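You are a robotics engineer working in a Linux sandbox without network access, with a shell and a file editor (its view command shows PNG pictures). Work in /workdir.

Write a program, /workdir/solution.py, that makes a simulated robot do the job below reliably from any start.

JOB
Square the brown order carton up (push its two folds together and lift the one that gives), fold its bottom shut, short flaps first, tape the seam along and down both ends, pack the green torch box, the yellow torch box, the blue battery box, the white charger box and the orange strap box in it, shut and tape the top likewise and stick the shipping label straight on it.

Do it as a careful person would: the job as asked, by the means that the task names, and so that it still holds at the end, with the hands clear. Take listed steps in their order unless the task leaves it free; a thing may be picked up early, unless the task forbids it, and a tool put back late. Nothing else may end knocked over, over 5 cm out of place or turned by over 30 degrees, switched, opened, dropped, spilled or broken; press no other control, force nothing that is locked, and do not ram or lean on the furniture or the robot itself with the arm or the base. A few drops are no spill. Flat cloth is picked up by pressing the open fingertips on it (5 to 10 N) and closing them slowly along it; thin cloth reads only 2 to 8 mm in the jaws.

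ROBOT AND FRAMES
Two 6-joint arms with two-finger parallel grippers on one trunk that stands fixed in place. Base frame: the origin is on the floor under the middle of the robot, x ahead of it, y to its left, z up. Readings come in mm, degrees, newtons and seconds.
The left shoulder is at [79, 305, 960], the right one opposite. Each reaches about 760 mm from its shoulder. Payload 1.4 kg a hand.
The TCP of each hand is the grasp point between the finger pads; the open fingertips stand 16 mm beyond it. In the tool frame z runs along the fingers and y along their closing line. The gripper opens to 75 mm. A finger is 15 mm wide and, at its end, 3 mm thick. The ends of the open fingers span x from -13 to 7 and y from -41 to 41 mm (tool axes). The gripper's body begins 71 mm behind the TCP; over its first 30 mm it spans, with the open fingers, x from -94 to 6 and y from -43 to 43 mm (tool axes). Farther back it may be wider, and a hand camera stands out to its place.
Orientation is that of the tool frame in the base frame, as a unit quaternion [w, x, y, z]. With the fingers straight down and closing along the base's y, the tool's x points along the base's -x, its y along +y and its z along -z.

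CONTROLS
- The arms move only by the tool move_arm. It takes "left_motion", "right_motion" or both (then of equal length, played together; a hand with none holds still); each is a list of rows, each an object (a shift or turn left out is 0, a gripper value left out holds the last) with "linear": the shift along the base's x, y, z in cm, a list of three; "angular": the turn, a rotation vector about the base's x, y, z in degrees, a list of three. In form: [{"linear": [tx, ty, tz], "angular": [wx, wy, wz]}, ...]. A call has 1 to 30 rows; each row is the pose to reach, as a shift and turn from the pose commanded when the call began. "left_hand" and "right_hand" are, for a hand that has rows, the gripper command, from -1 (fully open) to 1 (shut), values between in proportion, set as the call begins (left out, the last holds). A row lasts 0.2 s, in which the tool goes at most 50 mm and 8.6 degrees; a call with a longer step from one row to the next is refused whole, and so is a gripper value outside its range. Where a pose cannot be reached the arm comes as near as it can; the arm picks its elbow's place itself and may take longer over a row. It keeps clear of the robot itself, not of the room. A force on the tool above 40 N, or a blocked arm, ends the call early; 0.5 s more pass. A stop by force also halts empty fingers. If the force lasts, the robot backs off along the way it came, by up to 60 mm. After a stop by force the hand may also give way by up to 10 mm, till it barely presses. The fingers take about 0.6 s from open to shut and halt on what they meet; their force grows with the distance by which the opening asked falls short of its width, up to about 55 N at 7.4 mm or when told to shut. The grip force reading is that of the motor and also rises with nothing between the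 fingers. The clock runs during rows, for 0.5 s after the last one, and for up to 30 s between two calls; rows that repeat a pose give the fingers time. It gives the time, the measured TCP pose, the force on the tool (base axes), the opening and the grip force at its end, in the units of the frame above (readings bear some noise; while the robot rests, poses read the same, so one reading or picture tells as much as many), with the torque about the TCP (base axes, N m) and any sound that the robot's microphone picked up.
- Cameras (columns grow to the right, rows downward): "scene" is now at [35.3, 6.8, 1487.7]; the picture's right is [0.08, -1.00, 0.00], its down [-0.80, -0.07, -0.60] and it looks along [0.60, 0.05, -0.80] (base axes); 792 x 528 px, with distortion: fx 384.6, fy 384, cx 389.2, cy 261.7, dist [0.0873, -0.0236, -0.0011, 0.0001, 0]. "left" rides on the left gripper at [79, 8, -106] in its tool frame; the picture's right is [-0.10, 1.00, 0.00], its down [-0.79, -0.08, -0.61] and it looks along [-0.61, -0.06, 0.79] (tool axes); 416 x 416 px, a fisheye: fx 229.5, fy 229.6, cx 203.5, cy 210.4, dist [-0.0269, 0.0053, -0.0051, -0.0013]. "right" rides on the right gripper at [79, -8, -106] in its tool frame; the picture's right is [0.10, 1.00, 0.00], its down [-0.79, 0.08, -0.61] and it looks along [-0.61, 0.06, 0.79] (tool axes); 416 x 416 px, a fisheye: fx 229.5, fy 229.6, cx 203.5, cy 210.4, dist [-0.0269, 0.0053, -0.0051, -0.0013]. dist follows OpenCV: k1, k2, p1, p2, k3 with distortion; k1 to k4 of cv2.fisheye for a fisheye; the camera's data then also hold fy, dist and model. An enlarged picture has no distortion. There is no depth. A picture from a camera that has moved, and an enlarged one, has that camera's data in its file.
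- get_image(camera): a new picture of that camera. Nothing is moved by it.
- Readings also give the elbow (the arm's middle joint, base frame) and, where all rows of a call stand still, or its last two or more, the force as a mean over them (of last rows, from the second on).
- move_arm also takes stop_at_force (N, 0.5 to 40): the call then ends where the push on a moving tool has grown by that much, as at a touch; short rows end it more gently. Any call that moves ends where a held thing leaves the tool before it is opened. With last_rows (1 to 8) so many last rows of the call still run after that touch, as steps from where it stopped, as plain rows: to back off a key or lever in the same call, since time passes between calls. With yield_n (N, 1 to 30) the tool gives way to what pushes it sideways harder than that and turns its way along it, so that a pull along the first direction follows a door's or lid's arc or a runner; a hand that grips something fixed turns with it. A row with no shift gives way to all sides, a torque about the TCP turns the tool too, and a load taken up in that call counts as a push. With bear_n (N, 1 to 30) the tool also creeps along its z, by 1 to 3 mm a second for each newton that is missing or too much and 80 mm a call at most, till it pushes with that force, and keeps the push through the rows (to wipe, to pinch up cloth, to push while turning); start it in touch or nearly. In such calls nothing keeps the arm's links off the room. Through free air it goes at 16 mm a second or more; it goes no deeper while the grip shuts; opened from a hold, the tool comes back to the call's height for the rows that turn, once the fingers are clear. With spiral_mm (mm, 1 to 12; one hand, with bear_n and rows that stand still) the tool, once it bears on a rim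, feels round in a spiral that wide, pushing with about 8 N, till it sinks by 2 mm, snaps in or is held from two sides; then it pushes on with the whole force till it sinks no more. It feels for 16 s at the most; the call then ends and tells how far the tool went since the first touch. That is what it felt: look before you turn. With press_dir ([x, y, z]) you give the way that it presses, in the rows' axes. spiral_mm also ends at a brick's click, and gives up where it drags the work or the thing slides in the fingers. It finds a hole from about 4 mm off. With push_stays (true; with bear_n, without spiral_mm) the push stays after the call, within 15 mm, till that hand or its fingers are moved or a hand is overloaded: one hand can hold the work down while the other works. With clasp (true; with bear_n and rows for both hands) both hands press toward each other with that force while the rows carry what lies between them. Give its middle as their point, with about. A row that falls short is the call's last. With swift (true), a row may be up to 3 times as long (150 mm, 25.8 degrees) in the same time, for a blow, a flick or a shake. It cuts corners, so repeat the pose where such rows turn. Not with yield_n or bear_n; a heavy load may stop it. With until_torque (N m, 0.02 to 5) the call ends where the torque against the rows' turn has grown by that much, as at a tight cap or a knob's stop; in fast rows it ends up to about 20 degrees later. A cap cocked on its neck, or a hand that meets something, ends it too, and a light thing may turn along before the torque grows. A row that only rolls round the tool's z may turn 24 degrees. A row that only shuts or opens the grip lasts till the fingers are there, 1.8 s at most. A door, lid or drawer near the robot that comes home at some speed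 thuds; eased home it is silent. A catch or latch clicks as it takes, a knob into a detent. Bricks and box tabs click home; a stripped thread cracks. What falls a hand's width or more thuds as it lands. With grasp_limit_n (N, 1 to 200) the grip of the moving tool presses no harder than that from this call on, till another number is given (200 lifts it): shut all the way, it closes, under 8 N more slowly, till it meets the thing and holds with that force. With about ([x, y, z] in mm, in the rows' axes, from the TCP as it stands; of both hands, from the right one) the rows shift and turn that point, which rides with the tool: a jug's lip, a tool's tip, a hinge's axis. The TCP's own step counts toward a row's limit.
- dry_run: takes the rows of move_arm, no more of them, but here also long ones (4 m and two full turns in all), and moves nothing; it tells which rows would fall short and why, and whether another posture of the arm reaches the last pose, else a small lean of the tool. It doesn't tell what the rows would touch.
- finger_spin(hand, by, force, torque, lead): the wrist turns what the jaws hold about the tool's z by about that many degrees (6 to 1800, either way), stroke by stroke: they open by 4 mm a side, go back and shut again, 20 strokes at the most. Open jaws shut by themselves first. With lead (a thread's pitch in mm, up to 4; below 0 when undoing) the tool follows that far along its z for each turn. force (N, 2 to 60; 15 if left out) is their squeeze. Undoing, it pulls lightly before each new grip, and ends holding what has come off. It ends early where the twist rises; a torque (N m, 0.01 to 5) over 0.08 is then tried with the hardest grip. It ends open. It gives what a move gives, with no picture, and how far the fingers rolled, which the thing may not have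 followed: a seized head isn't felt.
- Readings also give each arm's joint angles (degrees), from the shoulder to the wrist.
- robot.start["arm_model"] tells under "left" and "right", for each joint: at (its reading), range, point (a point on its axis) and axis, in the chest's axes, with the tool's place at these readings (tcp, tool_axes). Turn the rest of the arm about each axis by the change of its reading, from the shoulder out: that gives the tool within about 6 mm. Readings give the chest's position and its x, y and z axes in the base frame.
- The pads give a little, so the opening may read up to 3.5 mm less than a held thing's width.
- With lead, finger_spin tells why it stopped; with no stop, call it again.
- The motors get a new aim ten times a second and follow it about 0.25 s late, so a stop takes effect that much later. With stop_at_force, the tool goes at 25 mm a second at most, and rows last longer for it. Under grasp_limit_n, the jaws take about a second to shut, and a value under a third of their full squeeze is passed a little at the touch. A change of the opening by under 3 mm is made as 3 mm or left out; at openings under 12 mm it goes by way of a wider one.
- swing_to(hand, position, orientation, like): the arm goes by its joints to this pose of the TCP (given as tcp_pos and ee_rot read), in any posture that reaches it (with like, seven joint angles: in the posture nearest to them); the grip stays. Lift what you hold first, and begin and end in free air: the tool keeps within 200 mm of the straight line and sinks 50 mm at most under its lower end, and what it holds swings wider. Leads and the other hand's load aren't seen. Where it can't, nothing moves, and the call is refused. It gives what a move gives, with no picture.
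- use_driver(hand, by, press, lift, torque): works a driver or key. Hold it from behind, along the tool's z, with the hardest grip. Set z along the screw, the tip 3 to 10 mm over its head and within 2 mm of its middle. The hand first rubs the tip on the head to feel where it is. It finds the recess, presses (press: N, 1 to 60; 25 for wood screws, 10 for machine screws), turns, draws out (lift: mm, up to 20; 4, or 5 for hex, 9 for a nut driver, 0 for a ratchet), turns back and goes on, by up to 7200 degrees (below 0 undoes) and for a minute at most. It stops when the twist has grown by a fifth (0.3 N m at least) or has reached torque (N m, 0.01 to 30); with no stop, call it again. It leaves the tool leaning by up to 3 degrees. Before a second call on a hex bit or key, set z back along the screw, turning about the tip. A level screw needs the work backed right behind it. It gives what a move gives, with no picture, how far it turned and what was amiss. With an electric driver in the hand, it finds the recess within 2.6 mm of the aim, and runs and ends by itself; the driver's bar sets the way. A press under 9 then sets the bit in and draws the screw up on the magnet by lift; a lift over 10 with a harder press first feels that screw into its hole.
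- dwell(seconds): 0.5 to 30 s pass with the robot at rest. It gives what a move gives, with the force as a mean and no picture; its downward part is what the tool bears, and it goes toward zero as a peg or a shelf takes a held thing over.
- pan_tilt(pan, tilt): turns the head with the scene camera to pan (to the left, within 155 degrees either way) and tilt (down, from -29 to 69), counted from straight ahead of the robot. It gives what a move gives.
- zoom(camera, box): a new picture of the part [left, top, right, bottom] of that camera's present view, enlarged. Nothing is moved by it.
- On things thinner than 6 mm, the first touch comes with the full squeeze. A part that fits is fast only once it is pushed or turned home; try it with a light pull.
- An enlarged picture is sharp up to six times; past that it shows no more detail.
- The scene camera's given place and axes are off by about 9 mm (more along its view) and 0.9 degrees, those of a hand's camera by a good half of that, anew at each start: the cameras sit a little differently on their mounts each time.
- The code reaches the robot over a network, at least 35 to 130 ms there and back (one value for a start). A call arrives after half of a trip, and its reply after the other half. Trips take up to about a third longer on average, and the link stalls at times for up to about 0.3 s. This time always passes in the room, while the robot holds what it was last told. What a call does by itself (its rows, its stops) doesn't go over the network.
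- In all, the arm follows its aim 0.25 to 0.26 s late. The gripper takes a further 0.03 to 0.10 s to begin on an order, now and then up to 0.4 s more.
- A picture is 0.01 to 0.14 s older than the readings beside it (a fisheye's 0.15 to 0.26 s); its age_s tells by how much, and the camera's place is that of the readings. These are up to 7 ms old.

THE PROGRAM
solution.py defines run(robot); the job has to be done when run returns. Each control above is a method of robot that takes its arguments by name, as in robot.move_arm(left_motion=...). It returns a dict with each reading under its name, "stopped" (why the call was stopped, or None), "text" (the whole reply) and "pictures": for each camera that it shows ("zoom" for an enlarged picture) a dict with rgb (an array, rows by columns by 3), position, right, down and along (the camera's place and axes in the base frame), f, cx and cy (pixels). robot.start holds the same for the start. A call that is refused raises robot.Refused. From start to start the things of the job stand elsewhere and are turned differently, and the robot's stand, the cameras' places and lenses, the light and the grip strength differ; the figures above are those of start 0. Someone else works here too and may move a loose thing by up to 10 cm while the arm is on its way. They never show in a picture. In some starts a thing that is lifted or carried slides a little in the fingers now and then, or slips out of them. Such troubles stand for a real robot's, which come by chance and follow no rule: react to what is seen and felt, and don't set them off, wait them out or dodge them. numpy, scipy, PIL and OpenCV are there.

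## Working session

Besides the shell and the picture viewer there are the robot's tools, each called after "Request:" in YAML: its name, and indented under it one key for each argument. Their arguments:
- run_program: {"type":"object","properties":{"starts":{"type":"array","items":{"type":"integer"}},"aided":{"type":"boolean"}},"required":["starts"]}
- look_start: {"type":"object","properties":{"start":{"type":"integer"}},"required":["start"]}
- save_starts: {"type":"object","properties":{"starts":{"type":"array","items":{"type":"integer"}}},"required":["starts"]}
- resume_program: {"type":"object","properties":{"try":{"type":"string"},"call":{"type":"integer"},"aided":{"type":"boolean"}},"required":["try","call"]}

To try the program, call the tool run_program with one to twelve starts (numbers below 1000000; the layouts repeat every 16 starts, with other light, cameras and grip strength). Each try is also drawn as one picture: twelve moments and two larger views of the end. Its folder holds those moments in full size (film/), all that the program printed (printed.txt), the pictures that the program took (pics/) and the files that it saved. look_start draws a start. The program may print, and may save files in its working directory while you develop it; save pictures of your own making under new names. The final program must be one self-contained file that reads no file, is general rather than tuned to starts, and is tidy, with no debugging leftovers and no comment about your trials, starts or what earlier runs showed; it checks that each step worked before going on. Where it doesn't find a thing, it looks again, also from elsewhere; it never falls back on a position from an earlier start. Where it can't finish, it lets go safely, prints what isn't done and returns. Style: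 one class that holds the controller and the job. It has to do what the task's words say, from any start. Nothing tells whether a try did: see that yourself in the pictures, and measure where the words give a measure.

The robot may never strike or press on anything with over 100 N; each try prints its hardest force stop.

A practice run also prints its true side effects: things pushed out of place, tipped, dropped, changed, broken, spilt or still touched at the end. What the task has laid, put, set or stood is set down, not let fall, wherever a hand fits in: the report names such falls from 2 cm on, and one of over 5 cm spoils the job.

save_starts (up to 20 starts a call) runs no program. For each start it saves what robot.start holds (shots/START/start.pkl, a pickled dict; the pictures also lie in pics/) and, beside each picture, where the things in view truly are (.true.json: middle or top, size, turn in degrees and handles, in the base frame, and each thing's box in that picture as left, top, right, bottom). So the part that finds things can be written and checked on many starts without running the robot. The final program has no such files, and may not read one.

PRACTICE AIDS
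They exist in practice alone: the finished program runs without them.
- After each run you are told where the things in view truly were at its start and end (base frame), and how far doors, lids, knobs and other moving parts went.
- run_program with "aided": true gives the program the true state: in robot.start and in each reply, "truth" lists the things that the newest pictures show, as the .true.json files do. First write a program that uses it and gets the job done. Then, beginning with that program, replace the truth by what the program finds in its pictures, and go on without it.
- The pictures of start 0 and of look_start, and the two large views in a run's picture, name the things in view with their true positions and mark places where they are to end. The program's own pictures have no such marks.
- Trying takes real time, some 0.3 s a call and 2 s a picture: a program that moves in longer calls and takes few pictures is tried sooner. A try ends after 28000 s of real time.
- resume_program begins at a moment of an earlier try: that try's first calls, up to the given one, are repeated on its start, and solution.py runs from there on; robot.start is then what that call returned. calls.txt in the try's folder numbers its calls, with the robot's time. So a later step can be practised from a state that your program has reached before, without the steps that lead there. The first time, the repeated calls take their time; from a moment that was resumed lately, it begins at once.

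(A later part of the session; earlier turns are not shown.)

```bash
cd /workdir && cat src/e_tape.py
```

```text
    # ------------------------------------------------------------ the tape gun

    def holding(self, G, *pushes):
        """The right hand's command that has the gun at G, bearing its weight and pushing as given."""
        return loaded('right', G @ self.gun_grip, (GUN_WEIGHT * Z, apply(G, GUN_CENTROID)), *pushes)

    def held_gun(self):
        return self.tool('right') @ inverse(self.gun_grip)

    def take_gun(self, slant=None):
        grip = handle_grip(slant)
        for _ in range(4):
            self.see_gun()
            G = self.poses['gun']
            self.travel(right=shifted(G @ grip, 85 * Z), grip={'right': 60})
            self.see_gun()
            if rows_between(G, self.poses['gun'], 9, 5) > 1:
                continue
            if self.descend('right', G @ grip, 40 * Z) < 9:
                self.grip('right', 0, rest=5)
                if 17 < self.width('right') < 29:
                    self.gun_grip, self.roller_error = inverse(G) @ self.tool('right'), np.zeros(3)
                    self.load['right'] = placed(inverse(self.gun_grip), GUN_BEADS)
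                    del self.solids['gun']
                    self.go(right=self.holding(shifted(G, 70 * Z)), step=15)
                    return
            self.grip('right', 60)
            self.go(right=shifted(G @ grip, 85 * Z))
            self.park('right')
        raise RuntimeError('the tape gun could not be taken')

    def lay_gun(self, G):
        self.travel(right=self.holding(shifted(G, 60 * Z)), step=28)
        self.go(right=[self.holding(shifted(G, 12 * Z)), shifted(G @ self.gun_grip, -2 * Z)], step=10, rest=3)
        self.load['right'] = None
        self.grip('right', 60)
        self.set_gun(G)
        self.go(right=shifted(self.aim['right'], 85 * Z))

    def ready_place(self):
        """Where the gun lies crosswise on its board, so that the hand can take it either way round."""
        def merit(G):
            raised = shifted(G, 70 * Z)
            holds = [handle_grip(slant) for slant in (None, HIGH_SLANT, LOW_SLANT)]
            grips = [shifted(G @ hold, height * Z) for hold in holds for height in (0, 85)]
            grips += [loaded('right', raised @ hold, (GUN_WEIGHT * Z, raised[:3, 3])) for hold in holds]
            q, margin = solve('right', np.array(grips))
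            hand, gun = self.beads('right', q, 60)[:, UPPER_BEADS:], placed(G, GUN_BEADS)
            return min(margin.min(), *(gap_to_solids(beads, self.solids['feeder'], floor=0).min() for beads in (hand, gun)))

        places = [self.poses['tools board'] @ level(x, y, yaw, GUN_HEIGHT - TABLE)
                  for y, yaw, x in itertools.product((-60, -45, -30, -75), (-90, -100, -80, -110, -70), (-85, -100, -70))]
        return max(places, key=lambda G: min(merit(G), 22))

    def lay_gun_ready(self):
        place = self.ready_place()
        self.take_gun()
        self.poses.setdefault('gun home', self.poses['gun'])
        self.lay_gun(place)
        self.park('right')
        self.see_gun()

    def put_gun_back(self):
        for _ in range(3):
            self.take_gun()
            self.lay_gun(self.poses['gun home'])
            self.park('right')
            self.see_gun()
            if rows_between(self.poses['gun'], self.poses['gun home'], 25, 12) < 1:
                return
        raise RuntimeError('the tape gun is not back in its place')

    # ------------------------------------------------------------ taping

    def seam(self):
        """Frame in the middle of the shut flaps, as the right hand's readings have it when the roller is there."""
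        return shifted(self.rim(), CARD / 2 * Z - self.roller_error)

    def rolling(self, y, z, attitude, force=(0, 0)):
        """The right hand's command that has the roller at (y, z) in the seam's plane, pushing along y and z."""
        seam = self.seam()
        G = seam @ gun_on_seam(y, z, *attitude)
        return self.holding(G, (seam[:3, :3] @ vec(0, *force), apply(G, ROLLER)))

    def roll(self, *stages, step=8):
        """Take the gun through stages, each as rolling takes it. Returns where the roller got to, and whether tape came off the roll."""
        self.sounds = []
        self.go(right=[self.rolling(*stage) for stage in stages], step=step, turn=4, rest=2)
        return apply(inverse(self.seam()) @ self.held_gun(), ROLLER), 'rip' in self.sounds

    def sight_gun(self, on_top=False):
        """Look where the roller truly is and whether the gun has turned in the jaws. On the carton, the roller's height is known."""
        def seen_at(*error):
            return pose(roller + error[:3], from_rotvec(error[3:]) @ G[:3, :3]) @ pose(-ROLLER)

        def model(*error):
            return gun_layers(seen_at(*error), from_behind=G[1, 0] < -0.6)

        def turned(angle):
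            error = (tcp - roller) - rot(G[:3, 1], angle) @ (tcp - roller)
            return vec(*error[:2], self.rim()[2, 3] + CARD / 2 + 12 - roller[2] if on_top else -7, *(angle * G[:3, 1]))

        G, tcp = self.held_gun(), self.tool('right')[:3, 3]
        roller = apply(G, ROLLER)
        view = self.close_up(apply(G, (10, -15, 0)), 170, bare=True)
        tape, red, dark = (likeness(view, colour) for colour in ('tape', 'red', 'dark'))
        both = np.maximum(tape, red)
        scores = [score * (120 / view['f']) ** 2 for score in (both.clip(-1, 0), both.clip(0), (red.clip(0) - tape.clip(0)) / 2, dark)]
        error = max((fitted(view, scores, model, turned(angle), (8, 8, 0.01 if on_top else 2, 1.5, 1.5, 1.5)) for angle in (0, -9, 9)),
                    key=lambda error: covered(view, scores, model(*error)) - 0.02 * error[3:] @ error[3:])
        if agreement(view, [both], model(*error)) < 0.3:
            raise RuntimeError('the tape gun is not where the hand should hold it')
        if abs(error[3:] @ G[:3, 1]) > 5:
            self.gun_grip[:3, :3] = rot(Y, -error[3:] @ G[:3, 1]) @ self.gun_grip[:3, :3]
        self.roller_error = roller + error[:3] - apply(self.held_gun(), ROLLER)

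    def pinning(self, height=0.0, force=(0, 0)):
        """The left hand pinning the carton by its seam, above the right arm and with its camera clear of that arm's elbow."""
        rim = self.rim()
        tip = apply(rim, (-4, -20, CARD / 2 + height))
        return loaded('left', at_tip(tip, rot(Z, -22) @ rot(Y, -45) @ DOWN), (rim[:3, :3] @ vec(0, *force), tip))

    def left_end_attitude(self):
        """The gun's attitude for the left end wall that leaves the right arm the most room."""
        seam, obstacles = self.seam(), self.obstacles('carton')
        left = self.beads('left', solve('left', self.pinning())[0], 0)
        stages = ((110, 12, (0, -6)), (147, 0, (0, 0)), (AT_WALL, -TAIL, (-7, 0)), (AT_WALL + 6, -TAIL, (0, 0)))

        def merit(attitude):
            margins = solve('right', np.array([self.rolling(y, z, attitude, force) for y, z, force in stages]))[1]
            q, _ = solve('right', np.array([seam @ gun_on_seam(y, z, *attitude) @ self.gun_grip for y, z, _ in stages]))
            right = self.beads('right', q, bare=True)
            rooms = (gap_to_beads(right, left) - 15, 4 * margins, 2 * gap_to_solids(right[:, UPPER_BEADS:], obstacles),
                     3 * gap_to_solids(right[:, UPPER_BEADS:], [solid(seam, (0, 0, -100), (WIDTH, LENGTH, 200))]))
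            change = (attitude - (58, 10, -3)) / vec(4, 5, 3)
            return -((40 - np.min(rooms, 1)).clip(0) ** 2).sum() - 12 * change @ change

        return max(np.array(list(itertools.product((53, 56, 59, 62), (8, 11, 14, 17, 20), (-4, -2, 0, 2))), float), key=merit)

    def tape_right_end(self):
        """Press the tape's end on the right wall and roll up over the edge."""
        upright, low = ((-10, 0, tilt + (0 if self.lower == OPEN else 4)) for tilt in (0, 5))
        for aside in (0, 0, 10, -10):
            self.travel(right=self.rolling(-AT_WALL - 50, -50, low), step=28)
            self.see_carton()
            self.sight_gun()
            self.roller_error[0] += aside
            (_, y, _), _ = self.roll((-AT_WALL, -TAIL, low), (-AT_WALL, -TAIL, low, (6.5, 0)))
            self.roller_error[1] -= np.clip(y + AT_WALL - 5, -12, 15)
            if self.roll((-AT_WALL, -23, upright, (6, 0)), (-AT_WALL, -8, upright, (4.5, 0)))[1]:
                break
            self.roll((-AT_WALL, -8, upright), (-AT_WALL - 40, -8, upright), step=20)
        else:
            raise RuntimeError('the tape does not stick')
        for lift in (0, 1, 2, 3):
            (_, y, z), _ = self.roll((-AT_WALL, 2, upright, (3, lift)), (-138, 8, upright, (2.3, lift)), (-132, 12, upright, (1.8, lift - 0.7)))
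            if y > -129 and z > 5:
                self.roll((-122, 12, upright, (1.5, -3)), (-108, 12, (-8, 0, 0), (1.5, -5)), (-90, 12, (-5, 0, 0), (1.5, -6)))
                return
        raise RuntimeError('the roller does not come over the edge')

    def tape_along(self, start, end):
        """Roll from one stage on the seam to another, and once more if no tape comes off."""
        for _ in range(3):
            self.sight_gun(on_top=True)
            if self.roll((*start, (0, -6)), (*end, (1, -6.5)))[1]:
                return
            self.roll(end, (end[0], 45, end[2]), (start[0] - 15, 45, start[2]), (start[0] - 15, *start[1:]), (start[0] - 15, *start[1:], (0, -6)), step=14)
        raise RuntimeError('the tape does not stick')

    def tape_left_end(self, attitude):
        """Roll over the left edge and down the wall. Returns whether tape came off there."""
        for further in (0, 6, 12):
            (_, _, z), _ = self.roll(*((y + further, z, attitude, force) for y, z, force in (
                (128, 12, (1, -3.5)), (136, 10, (1, -2.5)), (141, 0, (0.5, -1.5)), (141, -10, (-0.5, -0.5)))))
            if z < -2:
                break
        else:
            raise RuntimeError('the roller does not come over the edge')
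        for force in (7, 8.5, 10):
            self.roll((AT_WALL, -16, attitude, (-force, 0)))
            _, stuck = self.roll((AT_WALL, -TAIL, attitude, (-force, -1.5)))
            self.roll((AT_WALL + 3, -TAIL + 8, attitude))
            if stuck:
                return True
            self.roll((AT_WALL + 3, -16, attitude))
        return False

    def hold_flaps(self):
        self.reach_for(lambda: {'left': shifted(self.on_near_flap(self.rim(), 90), 50 * Z)}, self.see_carton, grip={'left': ASTRIDE_SEAM})
        self.go(left=[self.on_near_flap(self.rim(), 90), self.on_near_flap(self.rim(), 90, 8, beyond=8)], step=12, rest=2)
        self.holding_flaps = True

    def tape_shows(self):
        """Whether tape is seen on the seam from end to end."""
        view = self.close_up(self.rim()[:3, 3], 170)
        xs, ys = np.meshgrid(np.linspace(-6, 6, 5), np.arange(-116, 117, 2.0))
        scores, _ = sampled(view, likeness(view, 'tape'), apply(self.rim(), np.stack([xs, ys, np.full(xs.shape, CARD / 2)], -1)))
        return (scores.mean(1) > 0).all()

    def tape_seam(self):
        """Up the right end, along the seam and down the left end. The left hand holds the flaps until the tape does."""
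        if not self.holding_flaps:
            self.hold_flaps()
        self.take_gun(HIGH_SLANT if self.lower == OPEN else LOW_SLANT)
        self.tape_right_end()
        self.tape_along((-85, 12, (-5, 0, 0)), (22, 12, (0, 0, 0)))

        T = self.tool('left')
        self.holding_flaps = False
        self.go(left=[T, shifted(T, (0, 10, 25)), shifted(T, (0, 60, 55))], step=14, grip={'left': ASTRIDE_SEAM + 6})
        self.travel(left=ALOFT, grip={'left': 0})
        self.see_carton()
        attitude = self.left_end_attitude()
        self.roll((50, 12, attitude, (0, -5.5)))
        self.tape_along((55, 12, attitude), (110, 12, attitude))
        self.see_carton()
        self.travel(left=self.pinning(30))
        self.go(left=[self.pinning(), self.pinning(0, (0, -8)), self.pinning(0, (3, -9))], step=8, rest=2)
        stuck = self.tape_left_end(attitude)
        self.go(left=[self.pinning(), self.pinning(30)], step=12, grip={'left': 6})
        self.travel(left=ALOFT)
        self.roll((AT_WALL + 12, -20, attitude), (AT_WALL + 12, 30, attitude), (100, 55, 0.6 * attitude), (0, 40, 0.1 * attitude), step=20)
        self.lay_gun(self.poses['gun'])
        self.park()
        self.see_carton()
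        if not (stuck and self.tape_shows()):
            raise RuntimeError('the tape has a gap')
```

```bash
cd /workdir && cat src/f_pack.py src/g_label.py; cat dev/e83.py; cat dev/build.py; cat dev/harness.py 2>/dev/null | head -150
```

```text
    # ------------------------------------------------------------ packing

    def plan_grip(self, colour, B, offset, obstacles):
        """The most upright way to take a box at B: the tool's pose, its lean along the box and its opening. None if there is none."""
        size = GOODS[colour]
        opening = min(FULL_OPENING, size[1] + 26)
        tilts = np.linspace(-1, 1, 9) * (20 if colour in TORCHES else 12)
        options = sorted(itertools.product((0, 180), (0, -7, 7, -14, 14), tilts), key=lambda option: abs(option[1]) + abs(option[2]))
        grips = np.array([B @ pose(R=rot(Z, flip)) @ box_grip(size, offset, lean, tilt) for flip, lean, tilt in options])
        rooms = [self.room('left', poses, obstacles, opening) + 6 for poses in (grips, grips @ pose(-55 * Z))]
        margins = [solve('left', poses)[1] for poses in (shifted(grips, -15 * Z), shifted(grips, 25 * Z) @ pose(-45 * Z))]
        for wanted in (4, 1):
            for T, (_, lean, _), room in zip(grips, options, np.min(rooms + margins, 0)):
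                if room > wanted:
                    return T, lean, opening
        return None

    def shift_to_reach(self, colour, offset):
        B = self.poses[colour]
        inward = unit((LEFT_SHOULDER - B[:3, 3]) * (1, 1, 0))
        distances = (distance for distance in range(0, 150, 10) if self.plan_grip(colour, shifted(B, distance * inward), offset, []))
        return (next(distances, 150) + (15 if colour in TORCHES else 35)) * inward

    def make_way(self, colour, shift):
        """Draw nearer the boxes that a box's shift would leave no room for a finger beside."""
        B, distance = self.poses[colour], np.linalg.norm(shift)
        shares = np.linspace(0, 1, int(distance / 4) + 2)
        swept = placed(shifted(B, shares[:, None] * shift), box_beads(GOODS[colour]))
        for other in TORCHES if colour in TORCHES else SMALL_GOODS:
            if other in self.solids and (self.poses[other] - B)[:3, 3] @ shift > 25 * distance:
                tight = gap_to_solids(swept, self.solids[other], floor=0) < 22
                if tight[:-2].any():
                    self.draw_nearer(other, (1.1 - shares[tight.argmax()]) * shift)

    def draw_nearer(self, colour, shift):
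        """Hook the shut fingers behind a box and slide it toward the robot. A box out of their reach is drawn a little by its top."""
        self.make_way(colour, shift)
        self.see_box(colour)
        B, size, outward = self.poses[colour], np.array(GOODS[colour]), -unit(shift)
        edge = np.min(size[:2] / 2 / (np.abs(outward @ B[:3, :2]) + 1e-6))
        obstacles, options = self.obstacles(colour, 'order board'), []
        for beyond, slant, side in itertools.product((9, 5, 0, -5), range(20, 72, 4), (1, -1)):
            tip = B[:3, 3] + (edge + beyond) * outward + (size[2] / 2 - max(0, beyond) / 2) * Z
            T = at_tip(tip, frame(outward * np.tan(np.radians(slant)) - Z, side * np.cross(Z, outward)))
            room = self.room('left', np.array([T, shifted(T, 30 * Z), shifted(T, shift / 3)]), obstacles, 0).min()
            options.append((min(room, 6) + beyond - 0.1 * slant - 99 * (room < -3), beyond, T, tip))
        merit, beyond, T, tip = max(options, key=lambda option: option[0])
        if merit < -50:
            raise RuntimeError(f'the {colour} box is out of reach')
        if beyond < 5:
            shift = -outward * min(np.linalg.norm(shift), size[1] * 0.6)
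        self.travel(left=shifted(T, 30 * Z), grip={'left': 0})
        self.go(left=[T, loaded('left', T, (-3.5 * Z, tip))], step=10, rest=2)
        self.go(left=[loaded('left', shifted(T, share * shift), (-3.5 * Z - 2.5 * outward, tip + share * shift)) for share in (0, 1)], step=10)
        self.go(left=[shifted(T, shift + 5 * outward + height * Z) for height in (0, 50)], step=20)
        self.set_box(colour, shifted(B, shift))
        self.park('left')
        self.see_box(colour)

    def close_on(self, colour, T):
        """Bring the open jaws down round a box and shut them. The height of a small box's grip is felt from what it lies on."""
        size, up = GOODS[colour], -T[:3, 2]
        if colour in TORCHES:
            if self.descend('left', T, 45 * up) > 16:
                return False
        else:
            rise = size[2] - 11 - self.opening['left'] / 2 * abs(T[2, 1])
            higher = self.descend('left', shifted(T, -rise * up), (rise + 35) * up, beyond=12)
            self.go(left=shifted(T, (higher + 2) * up), step=8, rest=2)
        self.grip('left', 0, rest=8, grasp_limit_n=BOX_SQUEEZE)
        return self.width('left') > min(size) - 6

    def take_box(self, colour, offset):
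        """Returns the tool's lean along the box."""
        size, misses = GOODS[colour], 0
        for _ in range(10):
            view = self.see_box(colour)
            B = self.poses[colour]
            plan = self.plan_grip(colour, B, offset, self.obstacles(colour, 'order board', *(SMALL_GOODS if colour in TORCHES else ())))
            if plan is None:
                self.draw_nearer(colour, self.shift_to_reach(colour, offset))
                continue
            T, lean, opening = plan
            T = shifted(T, (0, 9, -9)[misses % 3] * B[:3, 1])
            self.travel(left=T @ pose(-55 * Z), grip={'left': opening})
            if self.box_has_moved(colour, view):
                self.park('left')
                continue
            if self.close_on(colour, T):
                self.load['left'] = placed(inverse(box_grip(size, offset, lean)), box_beads(size))
                self.box_taken_at = self.tool('left')
                del self.solids[colour]
                self.go(left=[shifted(T, 15 * Z), shifted(T, 25 * Z) @ pose(-45 * Z)], step=15)
                return lean
            misses += 1
            self.grip('left', opening)
            self.go(left=T @ pose(-55 * Z))
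            self.park('left')
        raise RuntimeError(f'the {colour} box could not be taken')

    def put_box_back(self):
        T = self.box_taken_at
        self.travel(left=shifted(T, 25 * Z) @ pose(-45 * Z), step=28)
        self.go(left=[shifted(T, 15 * Z), T], step=10, rest=3)
        self.load['left'] = None
        self.grip('left', min(self.width('left') + 16, FULL_OPENING))
        self.go(left=T @ pose(-55 * Z))

    def floor(self):
        """Frame in the middle of the upright carton's floor, with x along the carton and y toward the robot."""
        return level(*self.place, TABLE + 2 * CARD + 0.5) @ pose(R=rot(Z, 90))

    def entry(self, T):
        """The way down between the flaps, in the middle of the carton, toward the tool's pose T."""
        floor = self.floor()
        middle = shifted(T, -0.7 * floor[:3, 1] * (floor[:3, 1] @ (T - floor)[:3, 3]) - T[2, 3] * Z)
        return [within_reach('left', shifted(middle, height * Z), -floor[:3, 0]) for height in (1000, 960, 920, 885)]

    def roomiest(self, poses):
        """Of the left tool's poses in the carton, the one that keeps the hand and wrist farthest from the flaps."""
        beads = self.beads('left', solve('left', np.array(poses))[0], 45)[:, UPPER_BEADS:]
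        high = np.flatnonzero(beads[0, :, 2] > TABLE + DEPTH)
        return poses[gap_to_solids(beads[:, high], self.carton_at()).argmax()]

    def set_in(self, T, beyond, gap):
        """Set the left hand's box down in the carton with the tool at about T, and open the jaws by gap."""
        way, across = self.entry(T), self.floor()[:3, 1]
        self.travel(left=way[0], step=30)
        self.go(left=way[1:], step=20, rest=0)
        for shift in (0, 8, -8, 16, -16):
            if self.descend('left', shifted(T, shift * across), 72 * Z, beyond) < 12 + beyond:
                self.go(left=shifted(self.aim['left'], -0.6 * min(self.lag('left')[2] + 3, 0) * Z), step=8)
                self.load['left'] = None
                self.grip('left', self.width('left') + gap)
                if self.width('left') < self.opening['left'] - 1.2:
                    self.grip('left', self.width('left') - 2)
                return
        raise RuntimeError('something is in the way in the carton')

    def push_to_wall(self, side):
        """Feel the top of the torch box just set in, and push it to its wall. Returns the frame of the lane beside it."""
        def fingers(y, z):
            return floor @ at_tip(vec(5, side * y, z), rot(X, -7 * (side < 0)) @ frame(-Z, X))

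        floor, (_, width, height) = self.floor(), GOODS['green']
        outward = side * floor[:3, 1]
        self.go(left=shifted(self.aim['left'], 55 * Z), step=15, rest=0)
        self.grip('left', 0, rest=2)
        higher = self.descend('left', fingers(35, height), 28 * Z, beyond=12)
        if abs(higher) > 18:
            raise RuntimeError('the torch box does not lie flat in the carton')
        floor = shifted(floor, higher * Z)
        self.go(left=fingers(35, height + 20), step=15, rest=0)
        for y in (-8, 0, -16, 8):
            if self.descend('left', fingers(y, height - 22), 42 * Z) < 13:
                self.go(left=shifted(self.aim['left'], (40 - y) * outward), step=6, rest=2)
                face = outward @ (apply(self.tool('left'), (0, 0, 12)) - floor[:3, 3]) + 4
                self.go(left=shifted(self.aim['left'], -20 * outward), step=10, rest=0)
                return shifted(floor, outward * (face - (WIDTH - CARD) / 2 + width))
        raise RuntimeError('the torch boxes lie askew')

    def pack_box(self, colour):
        """The torch boxes go along the walls, blue and white in the lane between them, and orange on top of blue."""
        size, lane = GOODS[colour], None
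        side = 1 if colour in ('yellow', 'white') else -1
        lean = self.take_box(colour, 0 if colour in TORCHES else 18 * side)
        self.see_carton()
        if colour in TORCHES:
            hold = box_grip(size, 0, lean, -7 * (side < 0))
            self.set_in(self.roomiest([self.floor() @ pose((x, 35 * side, size[2] / 2)) @ hold for x in range(-25, 26, 5)]), 12, 12)
            self.packed.append(colour)
            lane = self.push_to_wall(side)
        else:
            # The fingers thicken upward, so they stop short of the floor in order not to wedge in the lane.
            height = {'blue': 36, 'white': 41, 'orange': 53}[colour]
            tcp = self.floor() @ self.middle_lane @ pose((23 * side, 0, height))
            self.set_in(self.roomiest([tcp @ pose(R=rot(Y, lean) @ frame(-Z, X)) for lean in range(-12, 13, 2)]), 0, 5)
            self.packed.append(colour)
        self.go(left=shifted(self.aim['left'], 55 * Z), step=15, rest=2)
        if self.lag('left')[2] > 14:
            self.grip('left', max(0, self.width('left') - 6))
        self.go(left=self.entry(self.aim['left'])[::-1], step=25)
        self.park('left')
        self.see_carton()
        if lane is not None:
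            self.middle_lane = inverse(self.floor()) @ lane

    def pack(self):
        self.park()
        for colour in GOODS:
            if colour not in self.packed:
                self.pack_box(colour)
        self.grip('left', 40, rest=1, grasp_limit_n=200)

    # ------------------------------------------------------------ the label

    def pinching(self, L, pitch, height=0.0):
        """The right hand's pose that has the near end of a label at L between its fingertips."""
        return L @ at_tip(vec(PINCH_DEPTH - LABEL_SIZE[0] / 2, 0, height), rot(Y, pitch) @ rot(X, 90) @ frame(X, -Z))

    def label_at(self, L, profile):
        """The pose near L at which a label with the given profile is seen, and how well it fits there."""
        def model(*place):
            return [label_parts(level(*place, L[2, 3]), profile)]

        view = self.close_up(L[:3, 3], 100)
        scores = [likeness(view, 'white')]
        place = fitted(view, scores, model, vec(*L[:2, 3], heading(L)), (5, 5, 3))
        return level(*place, L[2, 3]), agreement(view, scores, model(*place))

    def take_label(self):
        for _ in range(4):
            self.see_label()
            L = self.poses['label']
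            T, back = self.pinching(L, 28, 4), -L[:3, 0]
            self.travel(right=shifted(T, 50 * back), grip={'right': 28})
            self.see_label()
            if rows_between(L, self.poses['label'], 6, 4) > 1:
                continue
            self.go(right=shifted(T, 18 * back), step=10, rest=2)
            self.go(right=shifted(T, self.lag('right').clip(-8, 8)), step=8, rest=2)
            self.grip('right', 0, rest=6)
            self.go(right=[shifted(T, 12 * back + 8 * Z), shifted(T, 35 * back + 30 * Z), shifted(T, 50 * back + 100 * Z)], step=7, rest=3)
            if self.label_at(shifted(L, 50 * back + 40 * Z), HANGING)[1] > 0.4:
                self.load['right'] = strung(((0, 0, 30), (0, -12, 85), 38))
                return
            self.park('right')
        raise RuntimeError('the label could not be taken')

    def label_place(self):
        """Where the label belongs: lengthwise on the near flap, as the instruction card shows it."""
        return self.rim() @ pose((-45, 0, CARD / 2), rot(Z, 90))

    def lay_label(self):
        """Let the label down on the carton, free end first, and line it up by sight before the fingers leave it."""
        self.see_carton(with_shear=True)
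        if self.load['right'] is None:
            self.take_label()
        self.travel(right=self.pinching(self.label_place(), 22, 85), step=25)
        self.load['right'] = np.zeros((0, 4))  # still held, but no longer masked in pictures
        self.see_carton()
        L = self.label_place()
        for pitch, height, profile, shift, turn in ((22, 22, LANDING, 6, 3), (27, 4, LANDED, 3, 0.6)):
            for _ in range(4):
                self.go(right=self.pinching(L, pitch, height), step=6, rest=3)
                self.see_carton()
                seen, fit = self.label_at(self.label_place(), profile)
                if fit < 0.6:
                    raise RuntimeError('the label is not where the fingers should hold it')
                if rows_between(seen, self.label_place(), shift, turn) < 1:
                    break
                L = self.label_place() @ inverse(seen) @ L
        self.load['right'] = None
        self.grip('right', 12)
        self.go(right=[shifted(self.pinching(L, 27, height), -back * L[:3, 0]) for back, height in ((30, 5), (60, 45))], step=6)

    def rub_label(self):
        """Press the label on in its middle, then rub all over it, line by line."""
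        def finger(x, y, force, height=0.0, drag=0.0):
            tip = apply(L, (x, y, height))
            return loaded('right', at_tip(tip, self.rim()[:3, :3] @ rot(X, 10) @ DOWN), (drag * L[:3, 0] - force * Z, tip))

        def pin(height, force=0.0):
            tip = apply(self.rim(), (0, 108, CARD / 2 + height))
            return loaded('left', over_end('left', tip, 40, 0), (-force * Z, tip))

        self.park('right')
        self.reach_for(lambda: {'left': pin(30)}, self.see_carton, grip={'left': 0})
        self.go(left=[pin(0), pin(0, 9)], step=10)
        self.see_carton()
        L, fit = self.label_at(self.label_place(), FLAT)
        if fit < 0.6:
            raise RuntimeError('the label does not lie on the carton')
        self.travel(right=finger(0, 0, 0, 30), grip={'right': 0})
        for x in (0, 40, -40):
            self.go(right=[finger(x, 0, 0, 12), finger(x, 0, 0), finger(x, 0, 10)], step=8, rest=3)
            self.go(right=[finger(x, 0, 0), finger(x, 0, 0, 12)], step=15, rest=0)
        for y in (0, -15, 15, -29, 29):
            self.go(right=[finger(0, y, 0, 12), finger(0, y, 0), finger(0, y, 6)], step=10, rest=0)
            for side in (1, -1):
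                self.go(right=finger(side * 58, y, 6, drag=side * 3.5), step=12)
            self.go(right=[finger(-58, y, 0), finger(-58, y, 0, 12)], step=15, rest=0)
        self.go([pin(0), pin(40)], finger(-55, 0, 0, 50), step=15)
        self.park()
        self.see_carton(with_shear=True)
        L, fit = self.label_at(self.label_place(), FLAT)
        if fit < 0.6 or rows_between(L, self.label_place(), 12, 3) > 1:
            raise RuntimeError('the label is not straight')

def flaps(self,tag):
    self.close_up(self.body()[:3,3]+Z*60,330); t=self.truth; b=self.true_body(); e='bottom' if self.lower==OPEN else 'top'
    g=lambda n: t['carton %s %s flap'%(n,e)]['now'] if t.get('carton %s %s flap'%(n,e),{}).get('call')==self.calls else None
    self.say(tag,'L',g('left'),'R',g('right'),'near',g('front'),'far',g('back'),b and (b[0][:2],round(float(b[1]),1),b[2]),'seen %.1f'%self.shear,np.array(self.reading['left_ft_force']),np.array(self.reading['right_ft_force']),loud=True)
_play=Dev.play
def play(s,*a,**k):
    w=s.where(); _play(s,*a,**k)
    if w.startswith(('fold_short','fold_flaps')): flaps(s,w[:22])
Dev.play=play
def main(self):
    if self.upper==OPEN: self.spread_flaps()
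    self.upper=SPLAYED; self.slide_carton=lambda g:None; self.spread_flaps=lambda:None
    self.fold_flaps(); flaps(self,'end'); del self.slide_carton, self.spread_flaps
import sys,glob,base64,os
# usage: build.py [final] | [exp=dev/x.py] [from=run:call] [until=step]
def source(): return ''.join(open(f).read() for f in sorted(glob.glob('/workdir/src/*.py')))
if __name__=='__main__':
    a=dict(x.split('=') if '=' in x else (x,1) for x in sys.argv[1:]); s=source()
    if 'final' not in a:
        st=None
        if 'from' in a:
            r,c=a['from'].split(':'); st=base64.b64encode(open(glob.glob('/workdir/runs/%s*/state_%s.pkl'%(r,c))[0],'rb').read()).decode()
        s=s[:s.index('def run(robot)')]+'STATE=%r\nUNTIL=%r\nBEGIN=%r\nVERBOSE=%r\nKEEP=%r\nPEEK=%r\n'%(st,a.get('until'),a.get('begin'),int(a.get('v',0)),'keep' in a,a.get('peek'))+open('/workdir/dev/harness.py').read()
        if 'exp' in a: s+='\n'+open(a['exp']).read()
    compile(s,'solution','exec'); open('/workdir/solution.py','w').write(s)
import pickle, base64, time, traceback, sys
np.set_printoptions(precision=1, suppress=True, linewidth=220)
class Dev(CartonPacker):
    def __init__(s, robot):
        super().__init__(robot); s.calls=0; s.truth={}; s.done=0; s.log=open('log.txt','w')
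        if STATE: vars(s).update(pickle.loads(base64.b64decode(STATE)))
        else: s.note(robot.start)
        if isinstance(s.tint,dict): s.tint=s.tint['scene']; s.fresh=True
    def say(s,*a,loud=False):
        print('#%d'%s.calls,*a,file=s.log,flush=True)
        if loud or VERBOSE: print('#%d'%s.calls,*a)
    def save(s):
        d={k:v for k,v in vars(s).items() if k not in('robot','log') and not callable(v)}; d['reading']={k:v for k,v in s.reading.items() if k not in('pictures','truth','arm_model','text')}
        pickle.dump(d,open('state_%d.pkl'%s.calls,'wb'))
    def note(s,r):
        for t in r.get('truth') or []: s.truth[t['name'].replace('brown order ','')]=dict(t,call=s.calls)
    def where(s):
        f=sys._getframe(2); names=[]
        while f:
            if f.f_code.co_name not in('call','send','play','go','flaps','go_both','wrapped','work','run','<module>','<lambda>') and f.f_globals is globals(): names.append('%s:%d'%(f.f_code.co_name,f.f_lineno))
            f=f.f_back
        return '<'.join(names[:2])
    def call(s,control,**k):
        s.save(); s.calls+=1; r=super().call(control,**k); s.note(r)
        extra=[l for l in r['text'].split('\n') if not l.startswith(('clock','left_','right_','chest','head','stops so far','left joints','right joints')) and control=='move_arm']
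        if extra: s.say('!',s.where(),extra,loud='heard' not in extra[0])
        if control in('zoom','get_image'): print('#%d'%s.calls,control,s.where(),s.brief(),file=s.log,flush=True)
        return r
    def brief(s):
        t={n:v for n,v in s.truth.items() if v['call']==s.calls}; c=t.get('carton')
        return (c and (c['centre'],c['yaw'],c['tilt'])), ' '.join('%s %g'%(''.join(w[0] if w!='back' else 'k' for w in n.split()[1:]),v['now']) for n,v in sorted(t.items()) if 'now' in v)
    def play(s,rows,grip=None,**k):
        w=s.where(); super().play(rows,grip,**k)
        for h in rows: print('#%d'%s.calls,w,h[0],'p',s.tool(h)[:3,3],'lag',s.lag(h),'F',np.array(s.reading[h+'_ft_force']),'w',s.width(h),'q',solve(h,s.tool(h))[0].round().astype(int),file=s.log,flush=True)
        if any(w.startswith(k+':') or k=='fold_long_flap' and k in w for k in (PEEK or '').split(',') if k): s.peek(w)
    def peek(s,tag):
        # practice only: one more picture, to log the truth
        if not PEEK: return
        P=s.body()[:3,3]+Z*60; s.close_up(P,330); t=s.truth; g=t.get('red tape gun'); o=[]
        if s.load['right'] is not None and g and g['call']==s.calls and s.gun_grip is not None:
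            G=s.tool('right')@inverse(s.gun_grip); o=['gun err',G[:3,3]-g['centre'],'roller',apply(inverse(s.rim()),apply(G,ROLLER)),g['yaw'],g['tilt']]
        s.say('peek',tag,s.brief(),*o,s.sounds.count('rip'),s.box_truth())
    def box_truth(s):
        b=s.true_body(); o=[]
        for k in GOODS:
            t=[v for n,v in s.truth.items() if n.startswith(k) and 'size' in v]
            if t and t[0]['call']==s.calls:
                p=np.array(t[0]['centre'])
                if s.load['left'] is not None and np.linalg.norm(p-s.tool('left')[:3,3])<70: o.append('%s HELD %s'%(k[0],apply(inverse(s.tool('left')),p)))
                if b and np.abs(p-b[0])[:2].max()<125: o.append('%s %s y%d t%d'%(k[0],p-b[0]*(1,1,0),wrap(t[0]['yaw']-b[1]-90,180),t[0]['tilt']))
        return ' '.join(o)
    def true_body(s):
        t=s.truth; w=[t.get('carton %s wall'%n) for n in('left','right')]
        if all(w) and all(x['call']==s.calls for x in w):
            d=np.subtract(w[0]['centre'],w[1]['centre']); return np.mean([x['centre'] for x in w],0),np.degrees(np.arctan2(-d[0],d[1])),w[0]['now']
        c=t.get('carton')
        if c and c['call']==s.calls and not s.lying and s.shear>88:
            yaw=wrap(c['yaw']+90,180); u=rot(Z,yaw)@X; p=np.array(c['centre']); return p-u*91.5*np.sign(u@(p-s.body()[:3,3])),yaw,0
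    def compare(s,name,args):
        key={'see_gun':('gun','red tape gun'),'see_label':('label','shipping label'),'see_box':(args and args[0],)*2}.get(name)
        if key:
            t=[v for n,v in s.truth.items() if n.startswith(key[1]) and 'size' in v]; P=s.poses[key[0]]
            if t: s.say(name,key[0],P[:3,3],'err',P[:3,3]-t[0]['centre'],'%.1f'%wrap(heading(P)-t[0]['yaw'],90),loud=t[0]['call']==s.calls and np.linalg.norm(P[:3,3]-t[0]['centre'])>5)
        elif name in('see_carton','see_tube'):
            b=s.true_body(); s.say(name,s.place,'%.1f'%s.shear,b and ('err',s.body()[:3,3]-b[0],round(float(wrap(s.place[2]-b[1],180)),1),b[2]))
        elif name=='see_boards':
            t=s.truth.get('order board'); P=s.poses['order board']; B=s.poses['tools board']
            s.say('order',t and (P[:2,3]-t['centre'][:2],round(wrap(heading(P)-t['yaw'],180),1)),'tools',B[:2,3],round(heading(B),1),'label in board',apply(inverse(B),s.poses['label'][:3,3]),'card','card' in s.solids and s.solids['card'][0][0][:3,3])
    def steps(s):
        all_=super().steps()
        def wrap_step(i,name,step):
            def go():
                s.done=i; s.say('STEP',i,name,'t=%.0f'%s.reading['clock'])
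                try: step()
                except RuntimeError as e: s.say('Trouble',repr(e)[12:],'<'.join('%s:%d'%(f.name,f.lineno) for f in traceback.extract_tb(e.__traceback__)[:0:-1] if f.name not in('play','go','wrapped','go_both','<lambda>')),loud=True); raise
                s.done=i+1; s.save()
            return name,go
        first=int(BEGIN) if BEGIN else s.done
        return [wrap_step(i,*x) for i,x in enumerate(all_) if first<=i<(int(UNTIL) if UNTIL else 99)]
def _moved(s,k,v):
    r=CartonPacker.box_has_moved(s,k,v); s.say('moved?',k,r,loud=r); return r
Dev.box_has_moved=_moved
def _hook(name):
    def wrapped(s,*a,**k):
        r=getattr(CartonPacker,name)(s,*a,**k); s.compare(name,a); return r
    setattr(Dev,name,wrapped)
for _n in dir(CartonPacker):
    if _n.startswith('see_'): _hook(_n)
def main(c): c.work()
def run(robot):
    c=Dev(robot)
    try:
        if vars(c).pop('fresh',0): c.overview()
        main(c)
    except Exception as e: c.say('FAILED',repr(e),'<'.join('%s:%d'%(f.name,f.lineno) for f in traceback.extract_tb(e.__traceback__)[:-7:-1]),loud=True)
    c.save(); c.say('END step %d t=%.0f cpu=%.0f'%(c.done,c.reading['clock'],time.process_time()),loud=True)
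    if not KEEP: robot.get_image(camera='scene'); robot.pan_tilt(pan=150,tilt=-29)
def _label(s,L,profile):
    r=CartonPacker.label_at(s,L,profile); t=s.truth.get('shipping label'); b=s.true_body()
    s.say('label_at',r[0][:3,3],'%.1f fit %.2f'%(heading(r[0]),r[1]),t and t['call']==s.calls and (t['centre'],t['yaw'],t['tilt']),b and (b[0],round(float(b[1]),1))); return r
Dev.label_at=_label
def _roll(s,*a,**k):
    r=CartonPacker.roll(s,*a,**k); s.say('ROLL',a[-1][:2],a[-1][3:] and a[-1][3],'->',r[0],[x for x in s.sounds if x]); return r
Dev.roll=_roll
def _sight(s,*a,**k):
    CartonPacker.sight_gun(s,*a,**k); g=s.truth.get('red tape gun'); G=shifted(s.held_gun(),s.roller_error)
    s.say('ROLL sight',s.roller_error,g and g['call']==s.calls and ('centre err',G[:3,3]-g['centre'],g['yaw'],round(heading(G)),g['tilt'],round(float(np.degrees(np.arccos(G[2,2]))))))
Dev.sight_gun=_sight
def ends(c):
    """practice only: both hand cameras look at the end walls"""
    W=c.body(); goals={}
    for h,sd in SIDE.items():
        best=None
        for az,el,dist in itertools.product((20,35,50),(25,40),(230,270)):
            d=rot(Z,c.place[2]+sd*az)@vec(0,sd*np.cos(np.radians(el)),np.sin(np.radians(el))); wall=W[:3,3]+sd*125*rot(Z,c.place[2])@Y; eye=wall+dist*d
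            for roll in range(0,360,30):
                R=frame(-d,rot(d,roll)@Z)@frame(vec(-0.45,0,0.89),X).T; T=pose(eye-R@vec(79,0,-106),R); r=min(c.room(h,T[None],c.obstacles(),0)[0],30)-0.2*az
                if best is None or r>best[0]: best=(r,T)
        goals[h]=best[1]
    for h in HANDS:
        c.travel(**{h:goals[h]},grip={h:75}); c.call('get_image',camera=h); c.park(h)
```

```bash
cd /workdir && cat dev/fo.sh dev/pl.sh dev/lg.sh dev/rl.sh; python3 dev/build.py exp=dev/e83.py from=127_start24:155 && echo ok; ls runs | tail -8
```

```text
#!/bin/bash
# usage: fo.sh run from-pattern  : flap log
sed -n "/$2/,\$p" /workdir/runs/$1/log.txt | grep -E "zoom|push|fold_flaps|Trouble|!" | sed -E 's/<(fold|succ|see|locate)[a-z_]*:[0-9]+//g; s/close_up:[0-9]+//; s/ w [0-9.]+ q.*//; s/(kw|lw|rw|ltf|rtf) [-0-9.]+ ?//g; s/\.0\b//g; s/[][(),'"'"']//g; s/  +/ /g' | cut -c1-130
#!/bin/bash
# carton places per step
for r in "$@"; do echo "== $r squeezes $(bash /workdir/dev/lg.sh $r 'squeeze' | grep -c ' l p')"; bash /workdir/dev/lg.sh $r 'see_carton|see_tube|STEP|Trouble' 70 | sed -n '/STEP 2/,$p' | sed -E "s/ \('err'.*//; s/ None//; s/^#[0-9]+ see_(carton|tube) //; s/(STEP [0-9]+).*/\n\1/; s/\.[0-9]* / /; s/\.[0-9]* / /" | uniq | tr '\n' ' ' | sed -E 's/ +/ /g; s/(#[0-9]+) STEP/\n\1 S/g'; echo; done
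#!/bin/bash
# usage: lg.sh run [egrep pattern] [width]
grep -vE "^#[0-9]+ (zoom|get_image)" /workdir/runs/$1*/log.txt | grep -E "${2:-.}" | sed -E "s/<(main|go):[0-9]+//; s/ g \[.*//; s/(kw|lw|rw) [-0-9.]+ ?//g; s/array\(//; s/  +/ /g" | cut -c1-${3:-210}
#!/bin/bash
grep -E "ROLL|FAIL|Trouble" /workdir/runs/$1*/log.txt | sed -E "s/ROLL //; s/  +/ /g" | cut -c1-${2:-150}
ok
126_start31
127_start16
127_start20
127_start24
127_start31
128_start24
129_start24
130_start24
```

Request:
resume_program:
  try: "127_start24"
  call: 155
  aided: true

```text
start 24: the program ran to its end; ended at 473 s after 49 calls; force stops 0; side effects: od carton right bottom is still touched; od carton front bottom is still touched; picture: runs/131_start24/film.png
truly, at the start (base frame, mm): green torch box middle [645.0, 503.0, 776.0], turned -95.0 degrees; brown order carton inside top [377.0, 236.0, 833.0], turned -95.0 degrees; yellow torch box middle [555.0, 511.0, 776.0], turned -95.0 degrees; blue battery box middle [480.0, 570.0, 759.0], turned -95.0 degrees; white charger box middle [471.0, 467.0, 765.0], turned -95.0 degrees; orange strap box middle [405.0, 525.0, 760.0], turned -95.0 degrees; shipping label middle [470.0, -363.0, 823.0], turned -90.0 degrees; brown order carton back bottom flap middle [310.0, 61.0, 752.0], turned to 0.0 degrees (shut 90.0, open 0.0); brown order carton left bottom flap middle [333.0, 275.0, 749.0], turned to 0.0 degrees (shut 90.0, open 0.0); brown order carton back wall middle [404.0, 53.0, 752.0], turned to 178.0 degrees (shut 90.0, open 0.0); brown order carton left wall middle [422.0, 267.0, 749.0], turned to 2.0 degrees (shut 90.0, open 0.0); brown order carton front bottom flap middle [326.0, 240.0, 742.0], turned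 to 0.0 degrees (shut 90.0, open 0.0); brown order carton left top flap middle [512.0, 259.0, 749.0], turned to 0.0 degrees (shut 90.0, open 0.0); brown order carton back top flap middle [497.0, 45.0, 752.0], turned to 0.0 degrees (shut 90.0, open 0.0); red tape gun middle [403.0, -208.0, 777.0], turned 0.0 degrees; order board middle [525.0, 514.0, 744.0], turned -95.0 degrees
truly, at the end (base frame, mm): brown order carton middle [408.0, 7.0, 903.0], turned -121.0 degrees; green torch box middle [645.0, 503.0, 776.0], turned -95.0 degrees; brown order carton inside top [483.0, -48.0, 943.0], turned -121.0 degrees; yellow torch box middle [555.0, 511.0, 776.0], turned -95.0 degrees; shipping label middle [470.0, -363.0, 823.0], turned -90.0 degrees; brown order carton right bottom flap middle [442.0, -114.0, 905.0], turned to 119.6 degrees (shut 90.0, open 0.0); brown order carton left bottom flap middle [526.0, 21.0, 965.0], turned to 88.4 degrees (shut 90.0, open 0.0); brown order carton right wall middle [426.0, -144.0, 875.0], turned to 92.0 degrees (shut 90.0, open 0.0); brown order carton front bottom flap middle [422.0, -23.0, 986.0], turned to 34.8 degrees (shut 90.0, open 0.0); brown order carton left wall middle [552.0, 69.0, 931.0], turned to 92.0 degrees (shut 90.0, open 0.0); brown order carton back wall middle [570.0, -81.0, 902.0], turned to 88.0 degrees (shut 90.0, open 0.0); brown order carton back bottom flap middle [546.0, -90.0, 991.0], turned to 21.7 degrees (shut 90.0, open 0.0); brown order carton right top flap middle [436.0, -125.0, 787.0], turned to 2.2 degrees (shut 90.0, open 0.0); brown order carton front top flap middle [417.0, 25.0, 811.0], turned to -1.1 degrees (shut 90.0, open 0.0); brown order carton back top flap middle [577.0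, -61.0, 811.0], turned to 3.5 degrees (shut 90.0, open 0.0); brown order carton left top flap middle [561.0, 87.0, 843.0], turned to 0.0 degrees (shut 90.0, open 0.0)
truly, parts that move: brown order carton back bottom flap turns from 90 (shut) to 0 (open) degrees: 0 at the start, -2.9 to 32.3 on the way, 21.7 at the end; brown order carton left bottom flap turns from 90 (shut) to 0 (open) degrees: 0 at the start, 0 to 103.1 on the way, 88.4 at the end; brown order carton back wall turns from 90 (shut) to 0 (open) degrees: 178 at the start, 86.5 to 178 on the way, 88 at the end; brown order carton left wall turns from 90 (shut) to 0 (open) degrees: 2 at the start, 2 to 93.5 on the way, 92 at the end; brown order carton front bottom flap turns from 90 (shut) to 0 (open) degrees: 0 at the start, -1.5 to 54.1 on the way, 34.8 at the end; brown order carton left top flap turns from 90 (shut) to 0 (open) degrees: 0 at the start, 0 to 0 on the way, 0 at the end; brown order carton back top flap turns from 90 (shut) to 0 (open) degrees: 0 at the start, 0 to 9.6 on the way, 3.5 at the end; brown order carton right bottom flap turns from 90 (shut) to 0 (open) degrees: -0 at the start, -0 to 119.6 on the way, 119.6 at the end
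#160 fold_short_flaps:1341< L 35.8 R 33.0 near -1.5 far -2.8 (array([409.5,   3.5]), -3.4, 93.5) seen 94.0 [-1.8  0.8  3.2] [-0.1 -4.3  2.7]
#163 fold_short_flaps:1349< L 36.2 R 33.1 near -1.5 far -2.8 (array([409.5,   3.5]), -3.4, 93.5) seen 92.2 [1.2 1.5 4.8] [-1.9 -3.6  3.2]
#166 fold_short_flaps:1349< L 36.5 R 33.7 near -1.5 far -2.8 (array([409.5,   3.5]), -3.4, 93.5) seen 92.2 [1.3 2.9 3.9] [-1.7 -2.7  3.7]
#169 fold_short_flaps:1349< L 38.1 R 33.9 near -1.5 far -2.8 (array([412. ,   3.5]), -1.8, 91.8) seen 92.1 [0.4 1.7 2.7] [-1.2 -4.4  2.4]
#172 fold_short_flaps:1351< L 89.7 R 95.0 near -1.4 far -2.8 (array([413.,   3.]), -1.8, 91.8) seen 90.6 [0.2 0.6 6. ] [ 1.3 -0.5  5.6]
#174 fold_short_flaps:1353< L 101.9 R 96.3 near -1.4 far -2.8 (array([410.5,   3.5]), -2.0, 91.8) seen 90.6 [1.1 0.4 5.2] [2.7 0.7 3.6]
#176 fold_short_flaps:1353< L 92.1 R 104.6 near -1.4 far None (array([412.,   3.]), -1.8, 91.8) seen 90.6 [0.5 0.1 3.8] [1.  0.7 4.3]
#178 fold_short_flaps:1353< L 97.0 R 105.5 near -1.4 far None (array([412.,   3.]), -1.8, 91.8) seen 90.6 [ 0.8 -0.2  4.2] [0.  1.4 4. ]
#180 fold_flaps:1365<main:2 L 97.2 R 101.3 near -1.4 far -2.8 (array([412.,   3.]), -1.8, 91.8) seen 90.6 [0.4 0.2 5.1] [-1.2 -0.1  4.2]
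#182 fold_flaps:1367<main:2 L 102.0 R 102.0 near 51.4 far -2.8 (array([438. ,   0.5]), 0.5, 91.3) seen 90.6 [-1.9 -2.   3.9] [-0.3 -1.   2.9]
#185 fold_flaps:1373<main:2 L 103.1 R 88.9 near 52.4 far 6.8 (array([440. ,   2.5]), 2.3, 91.7) seen 90.6 [-2.8 -1.8  7.4] [ 1.  -1.7  1.5]
#186 ! push:1294<fold_long_flap:1302 ['stopped in row 8 (left hand): the held thing left the tool; the commanded pose is now the measured one']
#194 fold_flaps:1375<main:2 L 96.2 R 94.4 near 50.8 far 18.0 (array([422.5,  -3. ]), 4.8, 87.9) seen 90.6 [ 2.6  0.8 -1.8] [-0.2  0.4 12.3]
#196 fold_flaps:1377<main:2 L 87.7 R 104.8 near 51.6 far 17.8 (array([443. , -18.5]), -5.5, 91.7) seen 90.6 [-3.5  3.2 -1.5] [ 0.4 -4.7 11.5]
#202 FAILED RuntimeError('the left arm does not reach that far') reachable:274<rows_through:700<go:710<push:1294<fold_long_flap:1302<fold_flaps:1378
#202 END step 4 t=470 cpu=4
```

```bash
cd /workdir && sed -n '/#182 fold_flaps/,$p' runs/131_start24/log.txt | cut -c1-260 | grep -v see_carton | head -60; python3 dev/picn.py 3 520 131_start24:182,185,187,189,191,194
```

```text
#182 fold_flaps:1367<main:2 L 102.0 R 102.0 near 51.4 far -2.8 (array([438. ,   0.5]), 0.5, 91.3) seen 90.6 [-1.9 -2.   3.9] [-0.3 -1.   2.9]
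#183 zoom close_up:858<locate:911 (([346.0, -2.0, 883.0], -90.0, 92), 'kbf -2.8 kw 88.7 fbf 51.4 ftf -1.2 lbf 102 ltf 0 lw 91.3 rbf 102 rtf -0 rw 91.3')
#184 fold_flaps:1373<main:2094 r p [ 567.4  -32.3 1008.3] lag [-12.9   6.5  -9.4] F [ 1.  -1.7  1.5] w 0.0 q [ 16  39  63  30  38 -40]
#185 zoom close_up:858<fold_flaps:1373 (([348.0, -4.0, 887.0], -88.0, 92), 'kbf 6.8 kw 88.2 fbf 52.4 lbf 103.1 ltf 0 lw 91.7 rbf 88.9 rw 91.7')
#185 fold_flaps:1373<main:2 L 103.1 R 88.9 near 52.4 far 6.8 (array([440. ,   2.5]), 2.3, 91.7) seen 90.6 [-2.8 -1.8  7.4] [ 1.  -1.7  1.5]
#186 ! push:1294<fold_long_flap:1302 ['stopped in row 8 (left hand): the held thing left the tool; the commanded pose is now the measured one']
#187 push:1294<fold_long_flap:1302 r p [498.8 -25.6 995.8] lag [-29.6   6.1  -6.9] F [ 8.3 -1.4  1.4] w 0.0 q [ 20  35  68  45  39 -45]
#188 zoom close_up:858<locate:911 (([341.0, -3.0, 885.0], -90.0, 92), 'kbf 32.3 ktf 6 kw 88 fbf 53 ftf -1.2 lbf 100.9 ltf 0 lw 92 rbf 89 rw 92')
#189 push:1294<fold_long_flap:1302 r p [440.5 -33.  977.1] lag [ 5.9 -6.1 -7.4] F [-0.4 -1.5  1.4] w 0.0 q [ 23  33  69  61  44 -53]
#190 zoom close_up:858<locate:911 (([346.0, -5.0, 887.0], -89.0, 93), 'kbf 29.8 kw 88.3 fbf 53 ftf -1.2 lbf 100.9 ltf 0 lw 91.7 rbf 88.9 rtf -0 rw 91.7')
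#191 push:1294<fold_long_flap:1303 r p [448.1 -49.8 933.3] lag [  2.  -25.3 -33.3] F [ 2.4  2.5 10.4] w 0.0 q [ 23  35  73  58  49 -59]
#192 zoom close_up:858<locate:911 (([348.0, -4.0, 882.0], -90.0, 91), 'kbf 22.4 ktf 8.9 kw 88 fbf 54.1 lbf 101.6 ltf 0 lw 92 rbf 94.6 rtf -0 rw 92')
#193 fold_flaps:1375<main:2094 l p [343.2 102.3 940.6] lag [-0.2 -4.7 18.4] F [ 2.6  0.8 -1.8] w 56.0 q [ 10   0 140  -9  22 -28]
#194 zoom close_up:858<fold_flaps:1375 (([330.0, -7.0, 881.0], -85.0, 90), 'kbf 18 kw 92.1 fbf 50.8 lbf 96.2 ltf 0 lw 87.9 rbf 94.4 rtf -0 rw 87.9')
#194 fold_flaps:1375<main:2 L 96.2 R 94.4 near 50.8 far 18.0 (array([422.5,  -3. ]), 4.8, 87.9) seen 90.6 [ 2.6  0.8 -1.8] [-0.2  0.4 12.3]
#195 fold_flaps:1377<main:2094 l p [392.   86.3 981.8] lag [  1.4 -20.9  25.2] F [-3.5  3.2 -1.5] w 56.0 q [ 19  10 101  43  45 -50]
#196 zoom close_up:858<fold_flaps:1377 (([351.0, -12.0, 899.0], -96.0, 90), 'kbf 17.8 kw 88.3 fbf 51.6 lbf 87.7 lw 91.7 rbf 104.8 rtf -0 rw 91.7')
#196 fold_flaps:1377<main:2 L 87.7 R 104.8 near 51.6 far 17.8 (array([443. , -18.5]), -5.5, 91.7) seen 90.6 [-3.5  3.2 -1.5] [ 0.4 -4.7 11.5]
#197 push:1294<fold_long_flap:1302 l p [437.3  91.1 969.2] lag [ 11.8 -15.1  15.9] F [-2.8  3.3  1. ] w 56.4 q [ 18  17  95  41  48 -54]
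#198 zoom close_up:858<locate:911 (([378.0, -5.0, 891.0], -107.0, 90), 'kbf 20.7 kw 88.3 fbf 53.7 ftf -1.2 lbf 87.8 ltf 0 lw 91.7 rbf 102.2 rtf 1.7 rw 91.7')
#199 push:1294<fold_long_flap:1302 l p [ 476.6   66.3 1001.1] lag [ 12.2 -18.2   5.3] F [-4.8  3.8  1.1] w 56.2 q [ 16  40  53  79  36 -86]
#200 zoom close_up:858<locate:911 (([403.0, 3.0, 903.0], -119.0, 91), 'kbf 21.6 ktf 3.3 kw 88 fbf 34.8 ftf -1.1 lbf 88.4 lw 92 rbf 119.1 rtf 2.2 rw 92')
#201 push:1294<fold_long_flap:1302 l p [ 484.7   69.3 1002.2] lag [14.9 -8.7  3.8] F [-4.3  1.3  1.7] w 56.2 q [ 15  43  48  82  34 -90]
#202 zoom close_up:858<locate:911 (([408.0, 7.0, 903.0], -121.0, 91), 'kbf 21.7 ktf 3.4 kw 88 fbf 34.8 ftf -1.1 lbf 88.4 lw 92 rbf 119.6 rtf 2.2 rw 92')
#202 FAILED RuntimeError('the left arm does not reach that far') reachable:274<rows_through:700<go:710<push:1294<fold_long_flap:1302<fold_flaps:1378
#202 END step 4 t=470 cpu=4
```

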